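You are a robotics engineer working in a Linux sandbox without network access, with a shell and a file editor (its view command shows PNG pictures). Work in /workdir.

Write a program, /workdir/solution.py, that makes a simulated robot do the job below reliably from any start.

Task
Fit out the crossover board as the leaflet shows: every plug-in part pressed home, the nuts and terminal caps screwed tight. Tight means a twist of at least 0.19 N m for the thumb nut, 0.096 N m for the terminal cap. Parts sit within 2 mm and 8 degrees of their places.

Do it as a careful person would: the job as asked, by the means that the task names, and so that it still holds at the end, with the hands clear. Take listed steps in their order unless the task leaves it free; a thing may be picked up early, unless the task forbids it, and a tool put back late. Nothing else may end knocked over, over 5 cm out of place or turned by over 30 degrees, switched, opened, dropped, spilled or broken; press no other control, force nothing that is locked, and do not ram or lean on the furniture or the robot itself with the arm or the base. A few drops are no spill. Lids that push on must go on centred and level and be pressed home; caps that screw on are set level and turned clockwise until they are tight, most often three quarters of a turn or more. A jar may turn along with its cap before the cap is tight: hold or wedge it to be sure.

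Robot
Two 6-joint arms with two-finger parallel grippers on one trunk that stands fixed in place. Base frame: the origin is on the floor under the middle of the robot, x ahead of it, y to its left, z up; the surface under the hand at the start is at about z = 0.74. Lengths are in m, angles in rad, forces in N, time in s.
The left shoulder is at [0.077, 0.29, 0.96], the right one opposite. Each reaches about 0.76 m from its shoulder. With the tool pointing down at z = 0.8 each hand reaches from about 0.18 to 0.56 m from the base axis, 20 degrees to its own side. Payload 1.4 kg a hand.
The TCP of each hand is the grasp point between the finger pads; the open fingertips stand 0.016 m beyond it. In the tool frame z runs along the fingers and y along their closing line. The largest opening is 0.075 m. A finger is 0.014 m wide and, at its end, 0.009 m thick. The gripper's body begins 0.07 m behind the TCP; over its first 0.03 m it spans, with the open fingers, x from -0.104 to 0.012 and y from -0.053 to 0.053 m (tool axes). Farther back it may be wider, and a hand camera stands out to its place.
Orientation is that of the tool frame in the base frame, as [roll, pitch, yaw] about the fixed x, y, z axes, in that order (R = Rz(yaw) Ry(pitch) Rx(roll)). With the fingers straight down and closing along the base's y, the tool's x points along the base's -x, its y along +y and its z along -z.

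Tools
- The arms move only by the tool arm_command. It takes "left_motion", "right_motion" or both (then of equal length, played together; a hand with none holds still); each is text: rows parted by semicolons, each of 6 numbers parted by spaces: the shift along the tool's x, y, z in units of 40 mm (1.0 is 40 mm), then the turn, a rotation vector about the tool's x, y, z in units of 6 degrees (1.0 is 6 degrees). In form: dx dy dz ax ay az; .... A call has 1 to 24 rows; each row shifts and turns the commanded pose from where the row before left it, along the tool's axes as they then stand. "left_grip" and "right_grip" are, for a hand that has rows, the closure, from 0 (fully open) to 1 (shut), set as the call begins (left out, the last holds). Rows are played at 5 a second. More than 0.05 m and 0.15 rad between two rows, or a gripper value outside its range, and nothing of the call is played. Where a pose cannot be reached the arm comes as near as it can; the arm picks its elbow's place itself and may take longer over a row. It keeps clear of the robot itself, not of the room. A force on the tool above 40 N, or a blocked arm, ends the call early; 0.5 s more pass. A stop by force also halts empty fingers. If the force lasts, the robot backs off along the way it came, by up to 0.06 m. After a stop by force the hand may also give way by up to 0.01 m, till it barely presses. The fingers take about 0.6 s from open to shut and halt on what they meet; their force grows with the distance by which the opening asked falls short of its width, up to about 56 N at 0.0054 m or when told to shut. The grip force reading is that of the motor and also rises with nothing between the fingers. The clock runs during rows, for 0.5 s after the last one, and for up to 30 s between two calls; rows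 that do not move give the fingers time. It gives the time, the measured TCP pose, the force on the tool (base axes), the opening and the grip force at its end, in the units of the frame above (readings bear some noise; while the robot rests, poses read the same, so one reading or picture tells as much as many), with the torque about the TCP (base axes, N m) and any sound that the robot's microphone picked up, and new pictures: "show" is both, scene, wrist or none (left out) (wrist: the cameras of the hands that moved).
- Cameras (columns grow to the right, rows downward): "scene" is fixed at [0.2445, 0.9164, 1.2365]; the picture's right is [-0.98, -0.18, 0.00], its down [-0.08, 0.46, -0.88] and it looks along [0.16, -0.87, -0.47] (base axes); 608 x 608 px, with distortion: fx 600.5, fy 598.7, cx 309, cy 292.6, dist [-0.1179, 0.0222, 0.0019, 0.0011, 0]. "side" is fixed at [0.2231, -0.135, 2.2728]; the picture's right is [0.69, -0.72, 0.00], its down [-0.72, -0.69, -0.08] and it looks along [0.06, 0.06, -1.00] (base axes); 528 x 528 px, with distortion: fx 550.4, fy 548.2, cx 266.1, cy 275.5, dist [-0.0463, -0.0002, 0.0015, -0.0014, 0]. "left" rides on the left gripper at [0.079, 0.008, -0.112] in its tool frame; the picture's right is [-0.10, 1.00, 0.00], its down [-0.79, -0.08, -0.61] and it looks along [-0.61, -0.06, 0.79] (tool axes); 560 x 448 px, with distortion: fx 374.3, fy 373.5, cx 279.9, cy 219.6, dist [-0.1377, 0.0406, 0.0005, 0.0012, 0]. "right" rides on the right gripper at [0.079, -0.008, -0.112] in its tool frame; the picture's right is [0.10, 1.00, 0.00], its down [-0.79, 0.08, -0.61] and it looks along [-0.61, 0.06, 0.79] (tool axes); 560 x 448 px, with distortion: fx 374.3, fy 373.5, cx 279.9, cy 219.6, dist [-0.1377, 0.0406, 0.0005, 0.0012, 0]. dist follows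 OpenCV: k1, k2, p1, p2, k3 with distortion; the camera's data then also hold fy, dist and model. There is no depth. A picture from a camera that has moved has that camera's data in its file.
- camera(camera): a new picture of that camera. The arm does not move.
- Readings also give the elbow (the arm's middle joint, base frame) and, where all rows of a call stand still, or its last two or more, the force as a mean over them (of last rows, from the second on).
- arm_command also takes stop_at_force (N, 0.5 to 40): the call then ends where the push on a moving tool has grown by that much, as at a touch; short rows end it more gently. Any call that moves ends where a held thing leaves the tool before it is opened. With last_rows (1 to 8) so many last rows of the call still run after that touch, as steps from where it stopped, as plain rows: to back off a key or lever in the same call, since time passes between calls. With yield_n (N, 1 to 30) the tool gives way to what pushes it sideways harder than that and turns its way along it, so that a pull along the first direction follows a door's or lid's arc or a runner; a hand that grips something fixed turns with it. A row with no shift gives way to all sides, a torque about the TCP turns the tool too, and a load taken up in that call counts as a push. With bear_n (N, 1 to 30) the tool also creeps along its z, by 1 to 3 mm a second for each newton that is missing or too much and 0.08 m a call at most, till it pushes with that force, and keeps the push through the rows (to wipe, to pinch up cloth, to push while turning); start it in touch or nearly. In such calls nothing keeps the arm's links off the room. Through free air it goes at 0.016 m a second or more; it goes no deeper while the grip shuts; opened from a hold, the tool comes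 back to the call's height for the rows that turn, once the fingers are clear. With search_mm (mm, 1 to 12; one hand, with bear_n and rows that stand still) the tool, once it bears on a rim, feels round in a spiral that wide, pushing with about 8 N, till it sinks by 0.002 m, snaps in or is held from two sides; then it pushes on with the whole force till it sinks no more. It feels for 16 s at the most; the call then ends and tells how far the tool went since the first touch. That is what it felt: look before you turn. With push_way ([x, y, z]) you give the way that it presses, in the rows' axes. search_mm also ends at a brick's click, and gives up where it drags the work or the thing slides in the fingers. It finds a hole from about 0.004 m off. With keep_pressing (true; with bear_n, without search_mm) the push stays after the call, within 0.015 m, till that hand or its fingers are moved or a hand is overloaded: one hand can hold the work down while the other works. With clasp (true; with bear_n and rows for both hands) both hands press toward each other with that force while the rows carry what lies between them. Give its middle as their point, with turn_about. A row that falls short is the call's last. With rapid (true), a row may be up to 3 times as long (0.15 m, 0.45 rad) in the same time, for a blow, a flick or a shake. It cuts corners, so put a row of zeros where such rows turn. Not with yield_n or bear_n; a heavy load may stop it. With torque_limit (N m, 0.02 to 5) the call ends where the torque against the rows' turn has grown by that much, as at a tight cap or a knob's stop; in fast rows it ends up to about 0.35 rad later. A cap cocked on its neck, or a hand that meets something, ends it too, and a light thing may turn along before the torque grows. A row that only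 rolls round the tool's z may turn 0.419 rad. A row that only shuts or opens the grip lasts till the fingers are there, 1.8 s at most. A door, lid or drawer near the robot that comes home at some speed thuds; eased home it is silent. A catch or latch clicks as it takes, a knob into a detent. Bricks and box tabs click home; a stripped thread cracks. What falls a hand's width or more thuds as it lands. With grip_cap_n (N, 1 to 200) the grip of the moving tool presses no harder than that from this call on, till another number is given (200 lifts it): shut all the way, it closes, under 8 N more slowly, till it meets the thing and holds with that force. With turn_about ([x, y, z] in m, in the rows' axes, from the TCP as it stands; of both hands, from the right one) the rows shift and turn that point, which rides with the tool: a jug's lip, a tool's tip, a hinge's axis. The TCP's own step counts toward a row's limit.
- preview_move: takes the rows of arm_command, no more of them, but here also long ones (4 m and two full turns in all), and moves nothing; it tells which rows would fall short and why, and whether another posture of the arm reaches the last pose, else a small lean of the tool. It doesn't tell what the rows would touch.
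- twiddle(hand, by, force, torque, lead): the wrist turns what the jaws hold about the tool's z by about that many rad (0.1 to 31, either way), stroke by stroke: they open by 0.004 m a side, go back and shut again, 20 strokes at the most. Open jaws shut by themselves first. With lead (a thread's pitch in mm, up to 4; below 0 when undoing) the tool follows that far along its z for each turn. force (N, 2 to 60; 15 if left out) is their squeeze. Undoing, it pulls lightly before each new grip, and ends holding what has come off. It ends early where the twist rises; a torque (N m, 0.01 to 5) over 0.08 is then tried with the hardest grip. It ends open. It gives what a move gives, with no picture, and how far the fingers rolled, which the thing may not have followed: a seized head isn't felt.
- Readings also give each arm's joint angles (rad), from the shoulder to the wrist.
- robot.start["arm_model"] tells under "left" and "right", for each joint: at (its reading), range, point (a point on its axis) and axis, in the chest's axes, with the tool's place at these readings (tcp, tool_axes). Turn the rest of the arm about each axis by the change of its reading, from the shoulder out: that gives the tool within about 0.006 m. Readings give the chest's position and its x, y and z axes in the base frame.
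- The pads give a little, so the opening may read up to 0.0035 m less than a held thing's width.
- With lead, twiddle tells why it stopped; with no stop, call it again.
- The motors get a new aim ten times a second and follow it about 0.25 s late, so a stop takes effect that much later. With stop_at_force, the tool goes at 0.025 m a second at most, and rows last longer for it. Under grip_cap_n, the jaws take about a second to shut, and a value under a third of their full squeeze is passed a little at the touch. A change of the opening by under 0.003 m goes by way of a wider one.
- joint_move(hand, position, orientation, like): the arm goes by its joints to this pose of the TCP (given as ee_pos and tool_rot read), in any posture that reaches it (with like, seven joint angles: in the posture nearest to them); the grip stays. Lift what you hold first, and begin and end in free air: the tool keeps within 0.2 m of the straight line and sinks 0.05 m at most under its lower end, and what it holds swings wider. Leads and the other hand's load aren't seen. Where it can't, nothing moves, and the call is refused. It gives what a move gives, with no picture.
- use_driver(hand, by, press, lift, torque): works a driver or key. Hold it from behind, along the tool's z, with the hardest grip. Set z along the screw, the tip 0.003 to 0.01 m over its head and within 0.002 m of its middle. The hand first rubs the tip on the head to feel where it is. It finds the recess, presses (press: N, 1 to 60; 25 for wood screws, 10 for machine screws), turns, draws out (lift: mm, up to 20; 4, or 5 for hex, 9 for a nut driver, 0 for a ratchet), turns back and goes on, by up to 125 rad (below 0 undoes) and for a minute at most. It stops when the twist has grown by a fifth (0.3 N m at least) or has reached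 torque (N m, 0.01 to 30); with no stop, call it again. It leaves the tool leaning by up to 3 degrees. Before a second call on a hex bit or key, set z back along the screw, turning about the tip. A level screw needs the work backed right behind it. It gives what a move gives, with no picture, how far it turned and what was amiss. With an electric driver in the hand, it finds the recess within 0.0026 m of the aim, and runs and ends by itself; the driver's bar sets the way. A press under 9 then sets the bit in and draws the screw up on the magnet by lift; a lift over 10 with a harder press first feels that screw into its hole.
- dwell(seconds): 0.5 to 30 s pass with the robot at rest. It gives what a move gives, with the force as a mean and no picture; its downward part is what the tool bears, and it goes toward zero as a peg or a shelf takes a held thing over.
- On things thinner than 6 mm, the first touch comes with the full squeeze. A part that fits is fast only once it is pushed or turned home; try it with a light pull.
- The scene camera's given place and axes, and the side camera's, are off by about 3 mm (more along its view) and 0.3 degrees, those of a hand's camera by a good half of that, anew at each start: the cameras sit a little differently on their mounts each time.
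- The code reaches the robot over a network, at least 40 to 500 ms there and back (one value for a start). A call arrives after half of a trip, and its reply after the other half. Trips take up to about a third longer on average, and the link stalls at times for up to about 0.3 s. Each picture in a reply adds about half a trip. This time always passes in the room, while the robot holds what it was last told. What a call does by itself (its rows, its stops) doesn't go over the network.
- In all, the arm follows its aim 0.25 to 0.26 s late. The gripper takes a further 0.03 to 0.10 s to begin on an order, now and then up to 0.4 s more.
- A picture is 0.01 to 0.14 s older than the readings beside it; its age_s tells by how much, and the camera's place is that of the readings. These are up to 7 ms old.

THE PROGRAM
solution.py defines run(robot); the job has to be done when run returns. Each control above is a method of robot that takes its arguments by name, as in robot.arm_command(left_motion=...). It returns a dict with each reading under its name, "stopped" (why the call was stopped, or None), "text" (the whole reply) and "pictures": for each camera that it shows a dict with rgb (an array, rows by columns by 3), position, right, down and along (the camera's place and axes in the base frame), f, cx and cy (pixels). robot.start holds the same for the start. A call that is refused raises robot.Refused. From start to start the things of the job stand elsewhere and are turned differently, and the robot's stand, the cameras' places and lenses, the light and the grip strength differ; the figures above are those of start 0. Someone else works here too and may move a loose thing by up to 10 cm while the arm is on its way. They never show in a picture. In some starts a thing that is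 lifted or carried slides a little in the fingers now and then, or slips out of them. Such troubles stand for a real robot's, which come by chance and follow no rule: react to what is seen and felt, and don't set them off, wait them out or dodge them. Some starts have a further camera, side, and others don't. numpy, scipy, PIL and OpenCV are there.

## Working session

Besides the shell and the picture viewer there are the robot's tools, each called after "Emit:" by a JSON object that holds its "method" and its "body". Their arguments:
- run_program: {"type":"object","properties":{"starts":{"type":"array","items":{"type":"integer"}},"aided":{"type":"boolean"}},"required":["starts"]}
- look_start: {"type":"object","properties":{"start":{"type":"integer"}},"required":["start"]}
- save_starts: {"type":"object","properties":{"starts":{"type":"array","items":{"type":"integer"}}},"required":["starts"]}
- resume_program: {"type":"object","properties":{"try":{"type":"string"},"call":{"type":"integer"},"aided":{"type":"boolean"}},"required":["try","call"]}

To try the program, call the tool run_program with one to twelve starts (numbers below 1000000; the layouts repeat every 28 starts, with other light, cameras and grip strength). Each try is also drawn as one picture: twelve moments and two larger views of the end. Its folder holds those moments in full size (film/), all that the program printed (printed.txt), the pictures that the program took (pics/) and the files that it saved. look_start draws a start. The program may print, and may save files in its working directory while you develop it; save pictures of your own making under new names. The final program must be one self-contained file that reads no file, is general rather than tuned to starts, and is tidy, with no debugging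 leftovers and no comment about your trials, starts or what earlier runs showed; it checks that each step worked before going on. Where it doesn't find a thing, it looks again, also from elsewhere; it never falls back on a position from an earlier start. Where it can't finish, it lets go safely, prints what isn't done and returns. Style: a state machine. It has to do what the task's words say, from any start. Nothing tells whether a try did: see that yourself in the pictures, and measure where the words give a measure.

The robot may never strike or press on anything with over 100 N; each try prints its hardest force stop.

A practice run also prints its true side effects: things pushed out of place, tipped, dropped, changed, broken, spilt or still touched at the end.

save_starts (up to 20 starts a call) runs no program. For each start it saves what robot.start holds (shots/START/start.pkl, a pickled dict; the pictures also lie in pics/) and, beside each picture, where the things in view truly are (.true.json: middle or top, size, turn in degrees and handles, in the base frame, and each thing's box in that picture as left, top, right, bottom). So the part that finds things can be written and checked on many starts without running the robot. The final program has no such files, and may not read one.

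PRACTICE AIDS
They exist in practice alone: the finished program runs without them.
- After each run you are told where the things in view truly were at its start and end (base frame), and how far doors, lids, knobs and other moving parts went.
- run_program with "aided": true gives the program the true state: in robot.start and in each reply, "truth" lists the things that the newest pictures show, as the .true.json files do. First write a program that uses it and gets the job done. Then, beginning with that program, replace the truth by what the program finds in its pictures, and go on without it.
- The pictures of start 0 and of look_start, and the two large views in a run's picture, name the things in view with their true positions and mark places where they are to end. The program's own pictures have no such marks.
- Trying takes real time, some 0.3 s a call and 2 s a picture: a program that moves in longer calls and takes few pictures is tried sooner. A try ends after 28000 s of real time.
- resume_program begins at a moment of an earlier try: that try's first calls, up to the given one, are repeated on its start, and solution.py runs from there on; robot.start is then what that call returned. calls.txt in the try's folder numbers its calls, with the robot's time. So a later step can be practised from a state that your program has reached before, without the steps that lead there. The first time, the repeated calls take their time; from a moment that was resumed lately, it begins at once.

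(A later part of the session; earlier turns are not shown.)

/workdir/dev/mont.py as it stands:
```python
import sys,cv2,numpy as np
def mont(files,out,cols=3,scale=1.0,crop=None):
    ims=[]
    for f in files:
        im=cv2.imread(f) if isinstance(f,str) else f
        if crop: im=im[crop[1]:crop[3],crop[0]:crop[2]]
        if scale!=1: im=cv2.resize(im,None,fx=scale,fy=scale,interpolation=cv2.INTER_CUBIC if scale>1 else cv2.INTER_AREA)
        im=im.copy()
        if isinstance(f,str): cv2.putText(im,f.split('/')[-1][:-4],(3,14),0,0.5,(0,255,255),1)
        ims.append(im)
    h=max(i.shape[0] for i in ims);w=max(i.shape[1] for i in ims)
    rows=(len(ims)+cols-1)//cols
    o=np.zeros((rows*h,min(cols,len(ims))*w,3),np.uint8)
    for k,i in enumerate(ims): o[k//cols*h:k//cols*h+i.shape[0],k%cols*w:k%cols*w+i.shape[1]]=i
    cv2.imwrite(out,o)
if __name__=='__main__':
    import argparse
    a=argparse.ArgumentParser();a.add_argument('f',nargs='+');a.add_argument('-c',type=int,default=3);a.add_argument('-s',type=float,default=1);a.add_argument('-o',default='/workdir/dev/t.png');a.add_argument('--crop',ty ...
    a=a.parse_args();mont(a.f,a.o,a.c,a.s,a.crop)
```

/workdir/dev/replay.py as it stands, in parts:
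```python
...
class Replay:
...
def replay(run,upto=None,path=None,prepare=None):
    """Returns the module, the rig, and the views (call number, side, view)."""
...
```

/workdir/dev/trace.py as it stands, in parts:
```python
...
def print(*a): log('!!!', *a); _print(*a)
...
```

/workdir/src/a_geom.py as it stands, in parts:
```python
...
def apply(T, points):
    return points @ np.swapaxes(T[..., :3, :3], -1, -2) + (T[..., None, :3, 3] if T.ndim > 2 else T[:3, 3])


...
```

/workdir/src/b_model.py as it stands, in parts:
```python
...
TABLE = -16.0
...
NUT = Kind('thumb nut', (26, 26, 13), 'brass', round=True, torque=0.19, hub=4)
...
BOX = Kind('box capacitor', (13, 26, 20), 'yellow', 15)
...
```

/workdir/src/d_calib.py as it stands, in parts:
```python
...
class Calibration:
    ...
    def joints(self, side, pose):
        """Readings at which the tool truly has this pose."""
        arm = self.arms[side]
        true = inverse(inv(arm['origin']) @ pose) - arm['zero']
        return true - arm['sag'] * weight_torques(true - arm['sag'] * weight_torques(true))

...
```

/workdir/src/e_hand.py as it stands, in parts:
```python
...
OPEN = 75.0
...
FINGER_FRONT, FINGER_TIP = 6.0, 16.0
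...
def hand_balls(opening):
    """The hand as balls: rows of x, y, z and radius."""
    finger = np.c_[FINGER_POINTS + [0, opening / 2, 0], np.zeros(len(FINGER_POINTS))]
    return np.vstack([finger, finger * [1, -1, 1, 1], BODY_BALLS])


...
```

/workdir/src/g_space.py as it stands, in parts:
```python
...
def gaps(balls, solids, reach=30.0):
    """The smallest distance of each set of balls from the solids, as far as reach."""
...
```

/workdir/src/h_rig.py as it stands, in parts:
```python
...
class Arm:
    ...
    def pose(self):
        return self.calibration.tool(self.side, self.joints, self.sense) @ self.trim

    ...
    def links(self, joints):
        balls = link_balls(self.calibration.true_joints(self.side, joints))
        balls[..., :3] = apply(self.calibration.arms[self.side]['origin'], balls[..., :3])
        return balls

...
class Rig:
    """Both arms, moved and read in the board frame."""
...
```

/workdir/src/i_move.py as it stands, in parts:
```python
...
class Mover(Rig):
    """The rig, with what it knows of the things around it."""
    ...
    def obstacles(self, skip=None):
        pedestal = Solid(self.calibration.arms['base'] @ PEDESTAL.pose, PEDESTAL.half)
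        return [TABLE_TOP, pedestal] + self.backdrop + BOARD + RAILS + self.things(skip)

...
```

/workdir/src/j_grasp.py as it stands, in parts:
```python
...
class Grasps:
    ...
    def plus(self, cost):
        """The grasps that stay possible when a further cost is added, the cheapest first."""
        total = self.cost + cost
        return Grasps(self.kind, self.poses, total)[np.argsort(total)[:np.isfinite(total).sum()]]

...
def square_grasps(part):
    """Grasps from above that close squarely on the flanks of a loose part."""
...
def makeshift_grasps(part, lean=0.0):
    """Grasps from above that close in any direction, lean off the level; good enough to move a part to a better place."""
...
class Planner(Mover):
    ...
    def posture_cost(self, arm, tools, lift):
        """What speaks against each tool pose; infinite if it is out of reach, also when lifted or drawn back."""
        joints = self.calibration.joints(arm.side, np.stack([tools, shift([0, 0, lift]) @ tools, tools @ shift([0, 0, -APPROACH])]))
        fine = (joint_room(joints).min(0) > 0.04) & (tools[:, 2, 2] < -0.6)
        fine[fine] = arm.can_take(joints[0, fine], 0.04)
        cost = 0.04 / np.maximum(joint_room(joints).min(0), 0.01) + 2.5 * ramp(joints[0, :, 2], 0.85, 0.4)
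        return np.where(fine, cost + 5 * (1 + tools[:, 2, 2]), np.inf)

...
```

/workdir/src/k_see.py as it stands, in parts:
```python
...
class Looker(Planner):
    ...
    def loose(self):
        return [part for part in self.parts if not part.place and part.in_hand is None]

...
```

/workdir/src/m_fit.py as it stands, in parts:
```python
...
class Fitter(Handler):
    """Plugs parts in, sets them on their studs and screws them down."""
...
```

```bash
cd /workdir; cat dev/replay.py dev/aid.py dev/rec.py; sed -n '150,160p' runs/018_start14/calls.txt | cut -c1-260
cp solution.py /tmp/sol018.py
cat > solution.py <<'E'
import numpy as np
def run(robot):
    cmd=[0.0]
    def step(deg, grip=None, hold=2):
        a=dict(left_motion=';'.join([f'0 0 0 0 0 {deg/6:.4f}']+['0 0 0 0 0 0']*hold), show='wrist')
        if grip is not None: a.update(left_grip=grip, grip_cap_n=200)
        r=robot.arm_command(**a); cmd[0]+=deg
        t=[x for x in r['truth'] if 'nut' in str(x.get('name',x))[:40] or 'large' in str(x.get('name',x))[:40]] if isinstance(r['truth'],list) else r['truth']
        if not hasattr(step,'once'): step.once=1; print(t)
        print(f"cmd {cmd[0]:.1f} roll {np.degrees(r['left_joint angles'][5]):.1f} {np.degrees(r['left_joint angles'][6]):.1f} T {r['left_wrist_torque'][2]:.2f} op {r['left_grip_width']*1e3:.1f} F {r['left_grasp_force']}", [(x.get('turn',x.get('turned')),) for x in t], r['stopped'] or '', 'heard' in r['text'])
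        if r['stopped']: cmd[0]=0
        return r
    step(0); step(0,1.0,5)
    for k in range(24):
        r=step(2)
        if abs(r['left_wrist_torque'][2])>0.55: break
    for k in range(3): step(0,hold=10)
    for k in range(22): step(-1)
E
```

```text
import sys,os,importlib.util,tempfile
sys.path.insert(0,'/workdir/dev')
from rec import calls,load
import numpy as np
class Done(BaseException): pass
class Replay:
    class Refused(Exception): pass
    def __init__(s,run,upto=None):
        s.C=calls(run);s.n=0;s.upto=upto or len(s.C)-1;s.start=s.full(0)
    def full(s,n):
        r=dict(s.C[n][2]);r['pictures']={k:load(p) for k,p in r['pictures'].items()};return r
    def __getattr__(s,name):
        def call(**a):
            if s.n>=s.upto: raise Done()
            s.n+=1
            if s.C[s.n][0]!=name: print('DIVERGED at',s.n,s.C[s.n][0],name);raise Done()
            if isinstance(s.C[s.n][2],str): raise s.Refused(s.C[s.n][2])
            return s.full(s.n)
        return call
def module(path):
    spec=importlib.util.spec_from_file_location('sol',path);S=importlib.util.module_from_spec(spec);sys.modules['sol']=S;spec.loader.exec_module(S);return S
def replay(run,upto=None,path=None,prepare=None):
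    """Returns the module, the rig, and the views (call number, side, view)."""
    d=f'/workdir/runs/{run}';S=module(path or d+'/solution.py');R=Replay(run,upto);rigs=[];views=[]
    init,view=S.Rig.__init__,S.Rig.view
    def init2(self,*a): rigs.append(self);init(self,*a)
    def view2(self,arm,p): v=view(self,arm,p);v.file=p['file'];views.append((R.n,arm.side,v));return v
    S.Rig.__init__,S.Rig.view=init2,view2
    if prepare: prepare(S,R)
    here=os.getcwd();os.makedirs('/tmp/replay',exist_ok=True);os.chdir('/tmp/replay')
    try: S.run(R)
    except Done: pass
    os.chdir(here);return S,rigs[0],views
from harness import *
NAMED = {p.kind.name: p.kind for p in PLACES}
def truths(m, reply):
    T = reply['truth']; T = T['things'] if isinstance(T, dict) else T
    return [(NAMED[t['name']], apply(m.calibration.arms['base'], 1000 * np.array(t['centre'])), t) for t in T if t['name'] in NAMED]
def true_near(m, reply, kind, p):
    c = [t for t in truths(m, reply) if t[0] is kind]
    if not c: return None
    t = min(c, key=lambda t: norm(t[1] - p))[2]
    return t['centre'], t['yaw'], t['tilt'], t['foot_top_z']
def show(T): v = untwist(T); return np.r_[v[:3], v[3:] / DEG]
def tell(robot, m, tag, arm, ref=None, focus=None):
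    r = robot.last
    held = arm.load.in_hand if arm.load else np.eye(4)
    if focus is not None: held = focus
    log(f'  #{robot.count} t{r["clock"]:.0f} {tag}', show(inv(ref) @ arm.pose @ held) if ref is not None else (arm.pose @ held)[:3, 3], 'F', arm.force.round(1), 'T', np.array(r.get(arm.side + '_wrist_torque', 0)), 'lag', ((arm.aim - arm.joints) * 1e3).round(), 'op', round(arm.opening, 1), arm.squeeze, r.get('stopped') or '')
def extra(r): return ' | '.join(l for l in r['text'].splitlines() if not l.startswith(('left_', 'right_', 'clock', 'chest', 'truth')))[:400]
def trace(robot, m):
    settle = m.settle
    def settle2(arm, pose, *a, **k):
        n = robot.count; e0 = show(inv(pose) @ arm.pose); e = settle(arm, pose, *a, **k); log(f'  #{robot.count} settle', robot.count - n, e0, '->', e); return e
    m.settle = settle2
import pickle,glob,cv2,os,numpy as np
def rundir(r):
    g=glob.glob(f'/workdir/runs/{r}');return g[0]
def calls(r,pictures=True):
    d=rundir(r);out=[];f=open(d+'/calls.pkl','rb')
    while True:
        try: out.append(pickle.load(f))
        except EOFError: break
    if pictures:
        files={}
        for p in sorted(glob.glob(d+'/pics/*.png'),key=lambda p:int(os.path.basename(p).split('_')[0])): files.setdefault(p[:-4].rsplit('_',1)[1],[]).append(p)
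        for n,a,rep in out:
            if isinstance(rep,dict):
                for k,p in rep['pictures'].items(): p['file']=files[k].pop(0)
    return out
def load(p):
    p=dict(p);p['rgb']=cv2.imread(p['file'])[...,::-1].copy();return p
150 430.8 s arm_command
151 435.6 s arm_command
152 444.0 s arm_command
153 448.8 s arm_command
154 457.2 s arm_command
155 462.0 s arm_command
156 467.3 s arm_command
157 468.5 s arm_command
158 469.9 s arm_command
159 471.3 s arm_command
160 472.7 s arm_command
```

Emit:
{"method": "resume_program", "body": {"try": "018_start14", "call": 156, "aided": true}}

```text
start 14: the program ran to its end; ended at 529 s after 51 calls; force stops 0; side effects: xo nut1 is still touched; picture: runs/019_start14/film.png
truly, at the start (base frame, m): large coil middle [0.336, -0.48, 0.753], turned -47.0 degrees; medium coil middle [0.424, -0.32, 0.751], turned -133.0 degrees; small coil middle [0.32, -0.183, 0.749], turned 164.0 degrees; film capacitor middle [0.44, 0.318, 0.748], turned -160.0 degrees; box capacitor middle [0.219, -0.02, 0.746], turned 52.0 degrees; film capacitor middle [0.252, 0.41, 0.748], turned 73.0 degrees; can capacitor middle [0.525, 0.297, 0.751], turned 124.0 degrees; cement resistor middle [0.442, 0.425, 0.746], turned -11.0 degrees; power resistor middle [0.23, 0.36, 0.746], turned -175.0 degrees; cement resistor middle [0.271, 0.495, 0.746], turned -153.0 degrees; tweeter fuse middle [0.459, 0.207, 0.745], turned -119.0 degrees; link plug middle [0.512, 0.044, 0.746], turned -171.0 degrees; load plug middle [0.25, 0.272, 0.749], turned -44.0 degrees; thumb nut middle [0.396, -0.241, 0.746], turned -5.0 degrees; thumb nut middle [0.287, -0.312, 0.746], turned 84.0 degrees; thumb nut middle [0.233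, -0.094, 0.746], turned -32.0 degrees
truly, at the end (base frame, m): large coil middle [0.404, 0.124, 0.769], turned -121.0 degrees; medium coil middle [0.405, 0.039, 0.767], turned 102.0 degrees; small coil middle [0.405, -0.035, 0.765], turned -54.0 degrees; film capacitor middle [0.44, 0.318, 0.748], turned -160.0 degrees; box capacitor middle [0.219, -0.02, 0.746], turned 52.0 degrees; film capacitor middle [0.252, 0.41, 0.748], turned 73.0 degrees; can capacitor middle [0.525, 0.297, 0.751], turned 124.0 degrees; cement resistor middle [0.442, 0.425, 0.746], turned -11.0 degrees; power resistor middle [0.23, 0.36, 0.746], turned -175.0 degrees; cement resistor middle [0.271, 0.495, 0.746], turned -153.0 degrees; tweeter fuse middle [0.459, 0.207, 0.745], turned -119.0 degrees; link plug middle [0.512, 0.044, 0.746], turned -171.0 degrees; load plug middle [0.25, 0.272, 0.749], turned -44.0 degrees; thumb nut middle [0.396, -0.241, 0.746], turned -5.0 degrees; thumb nut middle [0.405, 0.125, 0.788], turned 82.0 degrees; thumb nut middle [0.233, -0.094, 0.746], turned -32.0 degrees
 [(None,), (None,), (None,), (None,)]  False
cmd 46.0 roll 90.4 -8.6 T 0.41 op 24.0 F 54.5 [(None,), (None,), (None,), (None,)]  False
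cmd 48.0 roll 90.3 -10.1 T 0.44 op 24.0 F 54.9 [(None,), (None,), (None,), (None,)]  False
cmd 48.0 roll 90.3 -10.8 T 0.32 op 24.0 F 54.5 [(None,), (None,), (None,), (None,)]  False
cmd 48.0 roll 90.3 -11.2 T 0.28 op 24.0 F 54.8 [(None,), (None,), (None,), (None,)]  False
cmd 48.0 roll 90.3 -11.4 T 0.25 op 24.0 F 54.4 [(None,), (None,), (None,), (None,)]  False
cmd 47.0 roll 90.3 -11.5 T 0.18 op 24.0 F 55.6 [(None,), (None,), (None,), (None,)]  False
cmd 46.0 roll 90.3 -11.4 T 0.08 op 24.0 F 54.5 [(None,), (None,), (None,), (None,)]  False
cmd 45.0 roll 90.3 -11.3 T -0.03 op 24.0 F 54.7 [(None,), (None,), (None,), (None,)]  False
cmd 44.0 roll 90.3 -11.1 T -0.17 op 24.0 F 54.7 [(None,), (None,), (None,), (None,)]  False
cmd 43.0 roll 90.4 -10.8 T -0.18 op 24.0 F 54.5 [(None,), (None,), (None,), (None,)]  False
cmd 42.0 roll 90.4 -10.4 T -0.27 op 24.0 F 55.0 [(None,), (None,), (None,), (None,)]  False
cmd 41.0 roll 90.5 -9.7 T -0.28 op 24.0 F 54.8 [(None,), (None,), (None,), (None,)]  False
cmd 40.0 roll 90.6 -9.1 T -0.31 op 24.0 F 54.2 [(None,), (None,), (None,), (None,)]  False
cmd 39.0 roll 90.6 -8.3 T -0.34 op 24.0 F 54.2 [(None,), (None,), (None,), (None,)]  False
cmd 38.0 roll 90.8 -7.3 T -0.31 op 24.0 F 54.7 [(None,), (None,), (None,), (None,)]  False
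cmd 37.0 roll 90.8 -6.2 T -0.30 op 24.0 F 54.4 [(None,), (None,), (None,), (None,)]  False
cmd 36.0 roll 90.9 -5.3 T -0.30 op 24.0 F 54.6 [(None,), (None,), (None,), (None,)]  False
cmd 35.0 roll 90.8 -4.5 T -0.31 op 24.0 F 54.5 [(None,), (None,), (None,), (None,)]  False
cmd 34.0 roll 90.8 -3.4 T -0.28 op 24.0 F 54.9 [(None,), (None,), (None,), (None,)]  False
cmd 33.0 roll 90.9 -2.2 T -0.27 op 24.0 F 54.6 [(None,), (None,), (None,), (None,)]  False
cmd 32.0 roll 90.9 -1.2 T -0.23 op 24.0 F 54.6 [(None,), (None,), (None,), (None,)]  False
cmd 31.0 roll 90.9 -0.4 T -0.23 op 24.0 F 54.0 [(None,), (None,), (None,), (None,)]  False
cmd 30.0 roll 91.0 0.8 T -0.28 op 24.0 F 54.8 [(None,), (None,), (None,), (None,)]  False
cmd 29.0 roll 91.0 1.6 T -0.21 op 24.0 F 54.6 [(None,), (None,), (None,), (None,)]  False
cmd 28.0 roll 91.0 2.7 T -0.18 op 24.0 F 54.6 [(None,), (None,), (None,), (None,)]  False
cmd 27.0 roll 91.0 3.6 T -0.19 op 24.0 F 54.5 [(None,), (None,), (None,), (None,)]  False
cmd 26.0 roll 91.0 4.6 T -0.17 op 24.0 F 54.9 [(None,), (None,), (None,), (None,)]  False
```

```bash
cd /workdir; head -c 4200 runs/019_start14/printed.txt; ls runs/019_start14/ runs/019_start14/pics | head -30
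```

```text
[{'name': 'large coil', 'centre': [0.404, 0.124, 0.769], 'size': [0.056, 0.056, 0.026], 'yaw': -121.0, 'tilt': 0, 'foot_top_z': [0.756, 0.782]}, {'name': 'thumb nut', 'centre': [0.396, -0.241, 0.746], 'size': [0.026, 0.026, 0.013], 'yaw': -5.0, 'tilt': 0, 'foot_top_z': [0.74, 0.753]}, {'name': 'thumb nut', 'centre': [0.405, 0.125, 0.788], 'size': [0.026, 0.026, 0.013], 'yaw': 106.0, 'tilt': 0, 'foot_top_z': [0.782, 0.795]}, {'name': 'thumb nut', 'centre': [0.233, -0.094, 0.746], 'size': [0.026, 0.026, 0.013], 'yaw': -32.0, 'tilt': 0, 'foot_top_z': [0.74, 0.753]}]
cmd 0.0 roll 90.8 28.9 T -0.06 op 24.9 F 9.0 [(None,), (None,), (None,), (None,)]  False
cmd 0.0 roll 90.8 29.2 T -0.06 op 24.1 F 56.3 [(None,), (None,), (None,), (None,)]  False
cmd 2.0 roll 90.7 28.7 T 0.01 op 24.1 F 55.3 [(None,), (None,), (None,), (None,)]  False
cmd 4.0 roll 90.8 27.4 T 0.02 op 24.1 F 55.1 [(None,), (None,), (None,), (None,)]  False
cmd 6.0 roll 90.7 25.3 T 0.08 op 24.1 F 55.2 [(None,), (None,), (None,), (None,)]  False
cmd 8.0 roll 90.7 23.7 T 0.06 op 24.0 F 55.6 [(None,), (None,), (None,), (None,)]  False
cmd 10.0 roll 90.6 21.9 T 0.09 op 24.0 F 55.2 [(None,), (None,), (None,), (None,)]  False
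cmd 12.0 roll 90.6 20.1 T 0.08 op 24.0 F 55.0 [(None,), (None,), (None,), (None,)]  False
cmd 14.0 roll 90.7 18.5 T 0.09 op 24.0 F 55.0 [(None,), (None,), (None,), (None,)]  False
cmd 16.0 roll 90.6 16.5 T 0.11 op 24.0 F 55.3 [(None,), (None,), (None,), (None,)]  False
cmd 18.0 roll 90.7 15.0 T 0.09 op 24.0 F 55.3 [(None,), (None,), (None,), (None,)]  False
cmd 20.0 roll 90.5 13.2 T 0.12 op 24.0 F 54.9 [(None,), (None,), (None,), (None,)]  False
cmd 22.0 roll 90.6 11.6 T 0.14 op 24.0 F 55.2 [(None,), (None,), (None,), (None,)]  False
cmd 24.0 roll 90.6 10.0 T 0.14 op 24.0 F 54.8 [(None,), (None,), (None,), (None,)]  False
cmd 26.0 roll 90.5 8.0 T 0.21 op 24.0 F 55.0 [(None,), (None,), (None,), (None,)]  False
cmd 28.0 roll 90.5 6.5 T 0.21 op 24.0 F 54.4 [(None,), (None,), (None,), (None,)]  False
cmd 30.0 roll 90.5 4.8 T 0.23 op 24.0 F 54.6 [(None,), (None,), (None,), (None,)]  False
cmd 32.0 roll 90.5 3.2 T 0.21 op 24.0 F 54.4 [(None,), (None,), (None,), (None,)]  False
cmd 34.0 roll 90.4 1.4 T 0.27 op 24.0 F 54.6 [(None,), (None,), (None,), (None,)]  False
cmd 36.0 roll 90.4 -0.2 T 0.29 op 24.0 F 54.3 [(None,), (None,), (None,), (None,)]  False
cmd 38.0 roll 90.3 -2.0 T 0.31 op 24.0 F 54.1 [(None,), (None,), (None,), (None,)]  False
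cmd 40.0 roll 90.3 -3.5 T 0.35 op 24.0 F 54.3 [(None,), (None,), (None,), (None,)]  False
cmd 42.0 roll 90.3 -5.3 T 0.35 op 24.0 F 54.4 [(None,), (None,), (None,), (None,)]  False
cmd 44.0 roll 90.3 -7.0 T 0.38 op 24.0 F 54.5 [(None,), (None,), (None,), (None,)]  False
cmd 46.0 roll 90.4 -8.6 T 0.41 op 24.0 F 54.5 [(None,), (None,), (None,), (None,)]  False
cmd 48.0 roll 90.3 -10.1 T 0.44 op 24.0 F 54.9 [(None,), (None,), (None,), (None,)]  False
cmd 48.0 roll 90.3 -10.8 T 0.32 op 24.0 F 54.5 [(None,), (None,), (None,), (None,)]  False
cmd 48.0 roll 90.3 -11.2 T 0.28 op 24.0 F 54.8 [(None,), (None,), (None,), (None,)]  False
cmd 48.0 roll 90.3 -11.4 T 0.25 op 24.0 F 54.4 [(None,), (None,), (None,), (None,)]  False
cmd 47.0 roll 90.3 -11.5 T 0.18 op 24.0 F 55.6 [(None,), (None,), (None,), (None,)]  False
cmd 46.0 roll 90.3 -11.4 T 0.08 op 24.0 F 54.5 [(None,), (None,), (None,), (None,)]  False
cmd 45.0 roll 90.3 -11.3 T -0.03 op 24.0 F 54.7 [(None,), (None,), (None,), (None,)]  False
cmd 44.0 roll 90.3 -11.1 T -0.17 op 24.0 F 54.7 [(None,), (None,), (None,), (None,)]  False
cmd 43.0 roll 90.4 -10.8 T -0.18 op 24.0 F 54.5 [(None,), (None,), (None,), (None,)]  False
cmd 42.0 roll 90.4 -10.4 T -0.27 op 24.0 F 55.0 [(None,), (None,), (None,), (None,)]  False
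cmd 41.0 roll 90.5 -9.7 T -0.28 op 24.0 F 54.8 [(None,), (None,), (None,), (None,)]  False
cmd 40.0 roll 90.6 -9.1 T -0.31 op 24.0 F 54.2 [(None,), (None,), (None,), (None,)]  False
cmd 39.0 roll 90.6 -8.3 T -0.34 op 24.0 F 54.2 [(None,), (None,), (None,), (None,)]  False
cmd 38.0 roll 90.8 -7.3 T -0.31 op 24.0 F 54.7 [(None,), (None,), (None,), (None,)]  False
cmd 37.0 roll 90.8 -6.2 T -0.30 op 24.0 F 54.4 [(None,), (None,), (None,), (None,)]  False
cmd 36.0 roll 90.9 -5runs/019_start14/:
calls.txt
film
film.png
pics
printed.txt
solution.py

runs/019_start14/pics:
196_left.json
196_left.png
197_left.json
197_left.png
198_left.json
198_left.png
199_left.json
199_left.png
200_left.json
200_left.png
201_left.json
201_left.png
202_left.json
202_left.png
203_left.json
203_left.png
204_left.json
204_left.png
205_left.json
205_left.png
206_left.json
```

```bash
cd /workdir; cat > solution.py <<'E'
import numpy as np
def run(robot):
    def step(deg, rows=1, grip=None, hold=0, **k):
        a=dict(left_motion=';'.join([f'0 0 0 0 0 {deg/6:.4f}']*rows+['0 0 0 0 0 0']*hold), show='wrist', **k)
        if grip is not None: a.update(left_grip=grip, grip_cap_n=200)
        r=robot.arm_command(**a)
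        t=[x['yaw'] for x in r['truth'] if 'nut' in x['name'] and x['centre'][2]>0.77]
        print(deg, rows, k, f"t {r['clock']} yaw {np.degrees(r['left_tool_rot'][2]):.1f} T {r['left_wrist_torque']} op {r['left_grip_width']*1e3:.1f}", t, r['stopped'] or '', 'heard' in r['text'])
        return r
    step(0); step(0,1,1.0,5)
    for lim in (0.19,0.19,0.34,0.34,0.34):
        step(2.5,24,torque_limit=lim); step(0,3)
    for lim in (0.1,0.19,0.25,0.3):
        step(-1,24,torque_limit=lim); step(0,3)
E
```

```text
(no output)
```

Emit:
{"method": "resume_program", "body": {"try": "018_start14", "call": 156, "aided": true}}

```text
start 14: the program ran to its end; ended at 491 s after 20 calls; force stops 0; side effects: xo nut1 is still touched; picture: runs/020_start14/film.png
truly, at the start (base frame, m): large coil middle [0.336, -0.48, 0.753], turned -47.0 degrees; medium coil middle [0.424, -0.32, 0.751], turned -133.0 degrees; small coil middle [0.32, -0.183, 0.749], turned 164.0 degrees; film capacitor middle [0.44, 0.318, 0.748], turned -160.0 degrees; box capacitor middle [0.219, -0.02, 0.746], turned 52.0 degrees; film capacitor middle [0.252, 0.41, 0.748], turned 73.0 degrees; can capacitor middle [0.525, 0.297, 0.751], turned 124.0 degrees; cement resistor middle [0.442, 0.425, 0.746], turned -11.0 degrees; power resistor middle [0.23, 0.36, 0.746], turned -175.0 degrees; cement resistor middle [0.271, 0.495, 0.746], turned -153.0 degrees; tweeter fuse middle [0.459, 0.207, 0.745], turned -119.0 degrees; link plug middle [0.512, 0.044, 0.746], turned -171.0 degrees; load plug middle [0.25, 0.272, 0.749], turned -44.0 degrees; thumb nut middle [0.396, -0.241, 0.746], turned -5.0 degrees; thumb nut middle [0.287, -0.312, 0.746], turned 84.0 degrees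; thumb nut middle [0.233, -0.094, 0.746], turned -32.0 degrees
truly, at the end (base frame, m): large coil middle [0.404, 0.124, 0.769], turned -121.0 degrees; medium coil middle [0.405, 0.039, 0.767], turned 102.0 degrees; small coil middle [0.405, -0.035, 0.765], turned -54.0 degrees; film capacitor middle [0.44, 0.318, 0.748], turned -160.0 degrees; box capacitor middle [0.219, -0.02, 0.746], turned 52.0 degrees; film capacitor middle [0.252, 0.41, 0.748], turned 73.0 degrees; can capacitor middle [0.525, 0.297, 0.751], turned 124.0 degrees; cement resistor middle [0.442, 0.425, 0.746], turned -11.0 degrees; power resistor middle [0.23, 0.36, 0.746], turned -175.0 degrees; cement resistor middle [0.271, 0.495, 0.746], turned -153.0 degrees; tweeter fuse middle [0.459, 0.207, 0.745], turned -119.0 degrees; link plug middle [0.512, 0.044, 0.746], turned -171.0 degrees; load plug middle [0.25, 0.272, 0.749], turned -44.0 degrees; thumb nut middle [0.396, -0.241, 0.746], turned -5.0 degrees; thumb nut middle [0.405, 0.125, 0.788], turned 75.0 degrees; thumb nut middle [0.233, -0.094, 0.746], turned -32.0 degrees

0 1 {} t 462.4 yaw -174.7 T [0.26, 0.16, -0.06] op 24.1 [106.0]  False
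2.5 24 {'torque_limit': 0.19} t 467.6 yaw 164.6 T [0.2, 0.03, -0.07] op 24.0 [87.0] stopped in row 10 (left hand): the torque grew by the amount asked; the commanded pose is now the measured one False
0 3 {} t 468.9 yaw 164.6 T [0.05, -0.01, -0.04] op 24.0 [87.0]  False
2.5 24 {'torque_limit': 0.19} t 470.1 yaw 162.6 T [-0.2, 0.01, -0.07] op 24.0 [85.0] stopped in row 3 (left hand): the torque grew by the amount asked; the commanded pose is now the measured one False
0 3 {} t 471.3 yaw 162.6 T [-0.05, 0.02, -0.05] op 24.0 [85.0]  False
2.5 24 {'torque_limit': 0.34} t 474.4 yaw 152.2 T [0.0, -0.03, -0.02] op 24.0 [77.0] stopped in row 7 (left hand): the torque grew by the amount asked; the commanded pose is now the measured one False
0 3 {} t 475.6 yaw 152.2 T [-0.02, -0.03, 0.01] op 24.0 [77.0]  False
2.5 24 {'torque_limit': 0.34} t 476.9 yaw 150.5 T [-0.02, -0.01, -0.06] op 24.0 [75.0] stopped in row 3 (left hand): the torque grew by the amount asked; the commanded pose is now the measured one False
0 3 {} t 478.1 yaw 150.4 T [-0.02, -0.02, -0.03] op 24.0 [75.0]  False
2.5 24 {'torque_limit': 0.34} t 479.4 yaw 149.2 T [-0.1, -0.02, -0.06] op 24.0 [74.0] stopped in row 3 (left hand): the torque grew by the amount asked; the commanded pose is now the measured one False
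0 3 {} t 480.6 yaw 149.2 T [-0.02, 0.06, -0.06] op 24.0 [74.0]  False
-1 24 {'torque_limit': 0.1} t 481.8 yaw 149.3 T [-0.08, 0.01, 0.01] op 24.0 [74.0] stopped in row 3 (left hand): the torque grew by the amount asked; the commanded pose is now the measured one False
0 3 {} t 483.0 yaw 149.4 T [0.05, -0.02, 0.01] op 24.0 [74.0]  False
-1 24 {'torque_limit': 0.19} t 484.3 yaw 149.4 T [0.0, 0.05, 0.0] op 24.0 [74.0] stopped in row 3 (left hand): the torque grew by the amount asked; the commanded pose is now the measured one False
0 3 {} t 485.6 yaw 149.5 T [0.0, 0.0, -0.02] op 24.0 [74.0]  False
-1 24 {'torque_limit': 0.25} t 487.1 yaw 149.7 T [-0.01, 0.04, 0.02] op 24.0 [74.0] stopped in row 3 (left hand): the torque grew by the amount asked; the commanded pose is now the measured one False
0 3 {} t 488.4 yaw 149.7 T [0.02, 0.0, -0.02] op 24.0 [74.0]  False
-1 24 {'torque_limit': 0.3} t 489.9 yaw 150.3 T [-0.04, -0.02, 0.02] op 24.0 [75.0] stopped in row 4 (left hand): the torque grew by the amount asked; the commanded pose is now the measured one False
0 3 {} t 491.2 yaw 150.3 T [-0.01, 0.0, -0.01] op 24.0 [75.0]  False
```

```bash
cd /workdir; cp /tmp/sol018.py solution.py; cat dev/t42.py dev/sdata.py; cat > dev/state.py <<'E'
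"""Replay a run up to calls and pickle the rig's state so it can be loaded under the current sources."""
import sys,pickle,io,copy
sys.path[:0]=['/workdir/dev','/workdir/src']
def save(run,uptos):
    import replay as RP
    def prepare(S,R):
        call=S.Rig.call
        def call2(self,*a,**k):
            if R.n in uptos: dump(self,R.n)
            return call(self,*a,**k)
        S.Rig.call=call2
        pic=S.Mover.picture
        def pic2(self,*a,**k):
            if R.n in uptos: dump(self,R.n)
            return pic(self,*a,**k)
        S.Mover.picture=pic2
    def dump(m,n):
        d={k:v for k,v in m.__dict__.items() if k not in('robot','reply')};pickle.dump(d,open(f'/tmp/state_{run[:3]}_{n}.pkl','wb'));print('saved',n,flush=True)
    RP.replay(run,max(uptos),prepare=prepare)
def load(run,n):
    import n_main as N, replay as RP
    class U(pickle.Unpickler):
        def find_class(s,mod,name): return getattr(N,name) if mod=='sol' else super().find_class(mod,name)
    d=U(open(f'/tmp/state_{run[:3]}_{n}.pkl','rb')).load()
    m=N.Fitter.__new__(N.Fitter);m.__dict__.update(d);m.robot=RP.Replay(run)
    for p in m.parts+m.spares:
        p.kind=next(k for k in N.KINDS if k.name==p.kind.name)
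        if p.place: p.place=next(q for q in N.PLACES if (q.x,q.y,q.z)==(p.place.x,p.place.y,p.place.z))
    return m
if __name__=='__main__': save(sys.argv[1],[int(a) for a in sys.argv[2:]])
E
time python dev/state.py 018_start14 45 310 342 344 2>&1 | tail
```

```text
from t39 import *
def stock(r):
    m,views,close,truth=setup(r)
    m.leaflet,P=pickle.load(open(f'/tmp/stock_{r}.pkl','rb'));m.backdrop=[BACK_OF_BENCH, Solid(m.leaflet @ shift([57, 0, 140]), [62, 216, 165])]
    m.parts=[Part(NAMED[p[0]],*p[1:3],False) for p in P]
    return m
if __name__=='__main__':
  for r in runs:
    m=stock(r);print(r)
    for place in PLACES:
        res=[]
        for part in [p for p in m.loose() if p.kind is place.kind]:
            t=time.process_time();starts={arm:m.pick_grasps(arm,part,square_grasps(part)) for arm in m.arms};t1=time.process_time()
            way,cost=m.plan_way(place,starts,3 if place.kind.pitch else 0);t2=time.process_time()
            res.append((cost,part,way,[len(g) for g in starts.values()],t1-t,t2-t1))
            if way: break
        if not res: continue
        cost,part,way,n,ta,tb=res[-1]
        if not way:
          for lean in (0,12,-12):
            t=time.process_time();mk={arm:m.pick_grasps(arm,part,makeshift_grasps(part,lean*DEG)) for arm in m.arms}
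            print('       makeshift',lean,[(a.side,len(g),g.cost[:1],g.poses[:1,:3,1],(part.pose@g.poses[:1])[:,2,2]) for a,g in mk.items() if len(g)],round(time.process_time()-t,1))
            if sum(map(len,mk.values()))>5: break
        print(f'  {place.kind.name[:12]:12}',part.pose[:3,3].round(),'up',part.pose[2,:3].round(1),n,f'{cost:.1f} t {ta:.1f} {tb:.1f}',len(res),[(a.side[0],g[:3,2].round(1).tolist()) for a,g in way or []],flush=True)
        part.place=place;part.pose=place.pose
import sys;sys.path.insert(0,'/workdir/src');sys.path.insert(0,'/workdir/dev')
from l_work import *
import pickle,time,json,glob,os
from rec import calls,load
from mont import mont
np.set_printoptions(precision=2,suppress=True,linewidth=200)
NAMED={p.kind.name:p.kind for p in PLACES}
def sdata(run):
    C=calls(run);data,base,back=pickle.load(open(f'/workdir/runs/{run}/views.pkl','rb'));views=[];close=[]
    for n,side,pose,free,hands,t in data:
        p=C[n][2]['pictures'][side];v=View(load(p),pose);v.file=p['file'];v.free=np.unpackbits(free).reshape(448,560);v.hands=[Hand(*h) for h in hands]
        if t is None: views.append(v)
        elif close and close[-1][0]==t: close[-1][1].append(v)
        else: close.append((t,[v]))
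    T=C[0][2]['truth'];T=T['things'] if isinstance(T,dict) else T
    truth=[(NAMED[t['name']],apply(base,1000*np.array(t['centre'])),t) for t in T if t['name'] in NAMED]
    return views,close,truth,[Solid(*b) for b in back],base
def crop(v,c,kind=None,pose=None,half=42,n=200,img=None):
    s=v.scale(c);uv=v.project(c);k=n/(2*half*s)
    M=np.array([[k,0,n/2-k*uv[0]],[0,k,n/2-k*uv[1]]]);im=cv2.warpAffine(v.rgb if img is None else img,M,(n,n),flags=cv2.INTER_CUBIC)[...,::-1].copy()
    if pose is not None:
        st,seen=part_outline(kind,apply(inv(pose),v.eye));st=list(st[seen.all(1)])+(list(pin_strokes(kind)) if kind.pitch else [])
        for l in st:
            for p in v.project(apply(pose,l))[[0,3,5]]*k+M[:,2]: cv2.circle(im,tuple(p.round().astype(int)),0,(255,0,255),-1)
    return im
saved 45
FIT: the small coil does not go down
TIGHTEN: a move was stopped in row 3 (left hand): the held thing left the tool; the commanded pose is now the measured one
saved 310
saved 310
saved 342
saved 342
saved 344
PICK: the thumb nut cannot be reached
saved 344
real	1m11.260s
user	1m9.072s
sys	0m1.753s
```

```bash
cd /workdir; cat > dev/t50.py <<'E'
from state import *
from n_main import *
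np.set_printoptions(precision=2,suppress=True,linewidth=200)
m=load('018_start14',342)
print(m.calibration.arms['base'])
for p in m.loose(): print(p.kind.name,p.pose[:3,3],p.pose[:3,2],p.pose[:3,1],p.rough)
for part in [p for p in m.loose() if p.kind in (NUT,BOX)]:
  for fam in (square_grasps(part),makeshift_grasps(part)):
    for arm in m.arms:
        g=fam;n=[len(g)]
        tips = apply(part.pose @ g.poses, np.array([[-7, 0, FINGER_TIP], [7, 0, FINGER_TIP]]))
        g = g[tips[..., 2].min(1) > TABLE + 0.5];n.append(len(g))
        g0=g
        g = g.plus(m.posture_cost(arm, part.pose @ g.poses, 30));n.append(len(g))
        T=part.pose@g.poses;ob=m.obstacles(part)
        balls = hand_balls(0) + np.multiply.outer(np.minimum(g.width+6, OPEN), hand_balls(1) - hand_balls(0))
        balls[..., 3] += np.clip(0.08 * (6 - balls[..., 2]), 0, 6)
        there = np.concatenate([apply(T, balls[:, :, :3]), balls[:, :, 3:]], -1)
        ped=gaps(there,ob[1:2]);oth=gaps(there,ob[2:]);lk=gaps(arm.links(m.calibration.joints(arm.side,T))[:,1:],ob)
        print(part.kind.name,arm.side,n,'ped ok',(ped>1).sum(),'oth ok',(oth>1).sum(),'links',(lk>8).sum(),'all',((ped>1)&(oth>1)&(lk>8)).sum())
        s=np.minimum(ped,np.minimum(oth*3,lk-7))
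        for k in np.argsort(-s)[:4]: print('    ',ped[k].round(1),oth[k].round(1),lk[k].round(1),'y',T[k,:3,1],'z',T[k,:3,2],'x',T[k,:3,0],m.calibration.joints(arm.side,T[k]))
E
python dev/t50.py
```

```text
[[   1.     -0.01    0.   -351.09]
 [   0.01    1.      0.    -18.98]
 [   0.      0.      1.   -757.13]
 [   0.      0.      0.      1.  ]]
link plug [161.95  27.68 -10.29] [-0.09  1.   -0.  ] [-1.   -0.09 -0.  ] False
tweeter fuse [105.95 189.76 -11.36] [-0.88  0.48 -0.  ] [-0.48 -0.88  0.  ] False
film capacitor [ 88.89 302.26  -8.38] [-0.34  0.94 -0.  ] [-0.94 -0.34 -0.01] False
power resistor [-119.27  345.17  -10.2 ] [-0.1  1.  -0. ] [-1.   -0.1  -0.01] False
film capacitor [-101.14  391.85   -8.37] [-0.95  0.3  -0.  ] [-0.3  -0.95  0.  ] False
can capacitor [172.21 275.56  -5.24] [-0.85 -0.52  0.  ] [-0.42  0.69  0.59] False
box capacitor [-127.61  -42.24   -9.73] [ 0.79 -0.62 -0.  ] [0.62 0.79 0.  ] False
thumb nut [-116.71 -114.42   -9.43] [0. 0. 1.] [-0.07  1.   -0.  ] False
cement resistor [ 90.46 402.35  -9.86] [-0.19 -0.98  0.01] [ 0.98 -0.19 -0.  ] False
cement resistor [-81.01 480.37 -10.03] [-0.45  0.89  0.  ] [-0.89 -0.45 -0.  ] False
black terminal cap [ 162.91 -177.01   -6.39] [-0.  0.  1.] [-0.  1. -0.] False
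load plug [-97.3  254.84  -7.6 ] [ 0.71  0.71 -0.  ] [-0.71  0.71 -0.  ] True
box capacitor left [4246, 890, 361] ped ok 51 oth ok 141 links 361 all 0
     0.8 -0.1 30.0 y [0.62 0.79 0.  ] z [-0.14  0.11 -0.98] x [-0.78  0.61  0.17] [-1.03  0.89  1.46  0.98  0.06 -0.37]
     1.0 -0.1 30.0 y [0.62 0.79 0.  ] z [-0.14  0.11 -0.98] x [-0.78  0.61  0.17] [-1.03  0.91  1.43  0.99  0.05 -0.36]
     0.3 -0.5 30.0 y [0.62 0.79 0.  ] z [-0.14  0.11 -0.98] x [-0.78  0.61  0.17] [-1.04  0.88  1.48  0.96  0.06 -0.37]
     -1.7 -0.4 30.0 y [0.62 0.79 0.  ] z [-0.14  0.11 -0.98] x [-0.78  0.61  0.17] [-1.04  0.88  1.49  0.96  0.06 -0.37]
box capacitor right [4246, 890, 850] ped ok 135 oth ok 376 links 684 all 0
     0.8 -0.1 30.0 y [0.62 0.79 0.  ] z [-0.14  0.11 -0.98] x [-0.78  0.61  0.17] [ 0.81  0.53  2.15  0.46 -0.23  1.5 ]
     1.0 -0.1 30.0 y [0.62 0.79 0.  ] z [-0.14  0.11 -0.98] x [-0.78  0.61  0.17] [ 0.79  0.53  2.15  0.47 -0.23  1.48]
     0.3 -0.5 30.0 y [0.62 0.79 0.  ] z [-0.14  0.11 -0.98] x [-0.78  0.61  0.17] [ 0.82  0.53  2.15  0.46 -0.23  1.51]
     -1.7 -0.4 30.0 y [0.62 0.79 0.  ] z [-0.14  0.11 -0.98] x [-0.78  0.61  0.17] [ 0.82  0.53  2.15  0.45 -0.23  1.51]
box capacitor left [14192, 5682, 3366] ped ok 482 oth ok 1457 links 2837 all 0
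     0.1 3.3 30.0 y [ 0.  1. -0.] z [-0.17 -0.   -0.98] x [-0.98 -0.    0.17] [-0.94  0.79  1.66  0.82  0.13 -0.93]
     -0.4 0.9 30.0 y [ 0.  1. -0.] z [-0.17 -0.   -0.98] x [-0.98 -0.    0.17] [-0.93  0.79  1.65  0.82  0.13 -0.93]
     -0.8 2.3 30.0 y [-0.17  0.98 -0.  ] z [-0.17 -0.03 -0.98] x [-0.97 -0.17  0.17] [-0.93  0.75  1.75  0.75  0.15 -1.1 ]
     -0.8 2.3 30.0 y [ 0.  1. -0.] z [-0.17 -0.   -0.98] x [-0.98 -0.    0.17] [-0.94  0.78  1.68  0.81  0.13 -0.94]
box capacitor right [14192, 5682, 3594] ped ok 600 oth ok 1405 links 3030 all 0
     0.1 3.3 30.0 y [ 0.  1. -0.] z [-0.17 -0.   -0.98] x [-0.98 -0.    0.17] [ 0.86  0.67  1.89  0.68 -0.19  0.87]
     -0.4 0.9 30.0 y [ 0.  1. -0.] z [-0.17 -0.   -0.98] x [-0.98 -0.    0.17] [ 0.86  0.68  1.88  0.68 -0.19  0.87]
     -0.8 2.3 30.0 y [-0.17  0.98 -0.  ] z [-0.17 -0.03 -0.98] x [-0.97 -0.17  0.17] [ 0.89  0.7   1.85  0.71 -0.18  0.73]
     -0.8 2.3 30.0 y [ 0.  1. -0.] z [-0.17 -0.   -0.98] x [-0.98 -0.    0.17] [ 0.87  0.67  1.9   0.67 -0.19  0.88]
thumb nut left [718, 718, 415] ped ok 54 oth ok 63 links 388 all 0
     -0.1 -1.1 30.0 y [-0.07  1.   -0.  ] z [-0.17 -0.02 -0.98] x [-0.98 -0.07  0.17] [-1.    1.    1.24  1.    0.15 -1.07]
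     -0.0 -1.1 30.0 y [ 0.19  0.98 -0.  ] z [-0.17  0.03 -0.98] x [-0.97  0.19  0.17] [-1.03  1.08  1.08  1.11  0.13 -0.83]
     0.1 -1.2 30.0 y [-0.32  0.95 -0.  ] z [-0.16 -0.06 -0.98] x [-0.93 -0.32  0.17] [-0.99  0.92  1.4   0.88  0.16 -1.32]
     -0.9 -2.0 30.0 y [-0.32  0.95 -0.  ] z [-0.16 -0.06 -0.98] x [-0.93 -0.32  0.17] [-0.99  0.92  1.4   0.88  0.16 -1.32]
thumb nut right [718, 718, 476] ped ok 103 oth ok 58 links 448 all 0
     -0.1 -1.1 30.0 y [-0.07  1.   -0.  ] z [-0.17 -0.02 -0.98] x [-0.98 -0.07  0.17] [ 0.69  0.58  2.08  0.62 -0.16  0.63]
     -0.0 -1.1 30.0 y [ 0.19  0.98 -0.  ] z [-0.17  0.03 -0.98] x [-0.97  0.19  0.17] [ 0.65  0.54  2.15  0.56 -0.19  0.85]
     0.1 -1.2 30.0 y [-0.32  0.95 -0.  ] z [-0.16 -0.06 -0.98] x [-0.93 -0.32  0.17] [ 0.74  0.6   2.02  0.66 -0.13  0.43]
     -0.9 -2.0 30.0 y [-0.32  0.95 -0.  ] z [-0.16 -0.06 -0.98] x [-0.93 -0.32  0.17] [ 0.74  0.61  2.02  0.66 -0.13  0.43]
thumb nut left [14968, 6940, 3613] ped ok 600 oth ok 593 links 3183 all 0
     1.1 -0.0 30.0 y [ 0.  1. -0.] z [-0.17 -0.   -0.98] x [-0.98 -0.    0.17] [-1.    1.03  1.18  1.05  0.14 -1.  ]
     0.4 -0.4 30.0 y [-0.34  0.94 -0.  ] z [-0.16 -0.06 -0.98] x [-0.93 -0.34  0.17] [-0.99  0.91  1.41  0.88  0.16 -1.34]
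     0.4 -0.4 30.0 y [0.17 0.98 0.  ] z [-0.17  0.03 -0.98] x [-0.97  0.17  0.17] [-1.03  1.07  1.1   1.11  0.13 -0.85]
     0.4 -0.4 30.0 y [-0.17  0.98 -0.  ] z [-0.17 -0.03 -0.98] x [-0.97 -0.17  0.17] [-1.    0.97  1.31  0.96  0.16 -1.17]
thumb nut right [14968, 6940, 4510] ped ok 1435 oth ok 483 links 3851 all 0
     1.1 -0.0 30.0 y [ 0.  1. -0.] z [-0.17 -0.   -0.98] x [-0.98 -0.    0.17] [ 0.67  0.57  2.08  0.61 -0.17  0.68]
     0.4 -0.4 30.0 y [-0.34  0.94 -0.  ] z [-0.16 -0.06 -0.98] x [-0.93 -0.34  0.17] [ 0.75  0.6   2.03  0.66 -0.13  0.41]
     0.4 -0.4 30.0 y [0.17 0.98 0.  ] z [-0.17  0.03 -0.98] x [-0.97  0.17  0.17] [ 0.65  0.53  2.16  0.56 -0.19  0.84]
     0.4 -0.4 30.0 y [-0.17  0.98 -0.  ] z [-0.17 -0.03 -0.98] x [-0.97 -0.17  0.17] [ 0.72  0.58  2.07  0.63 -0.15  0.55]
```

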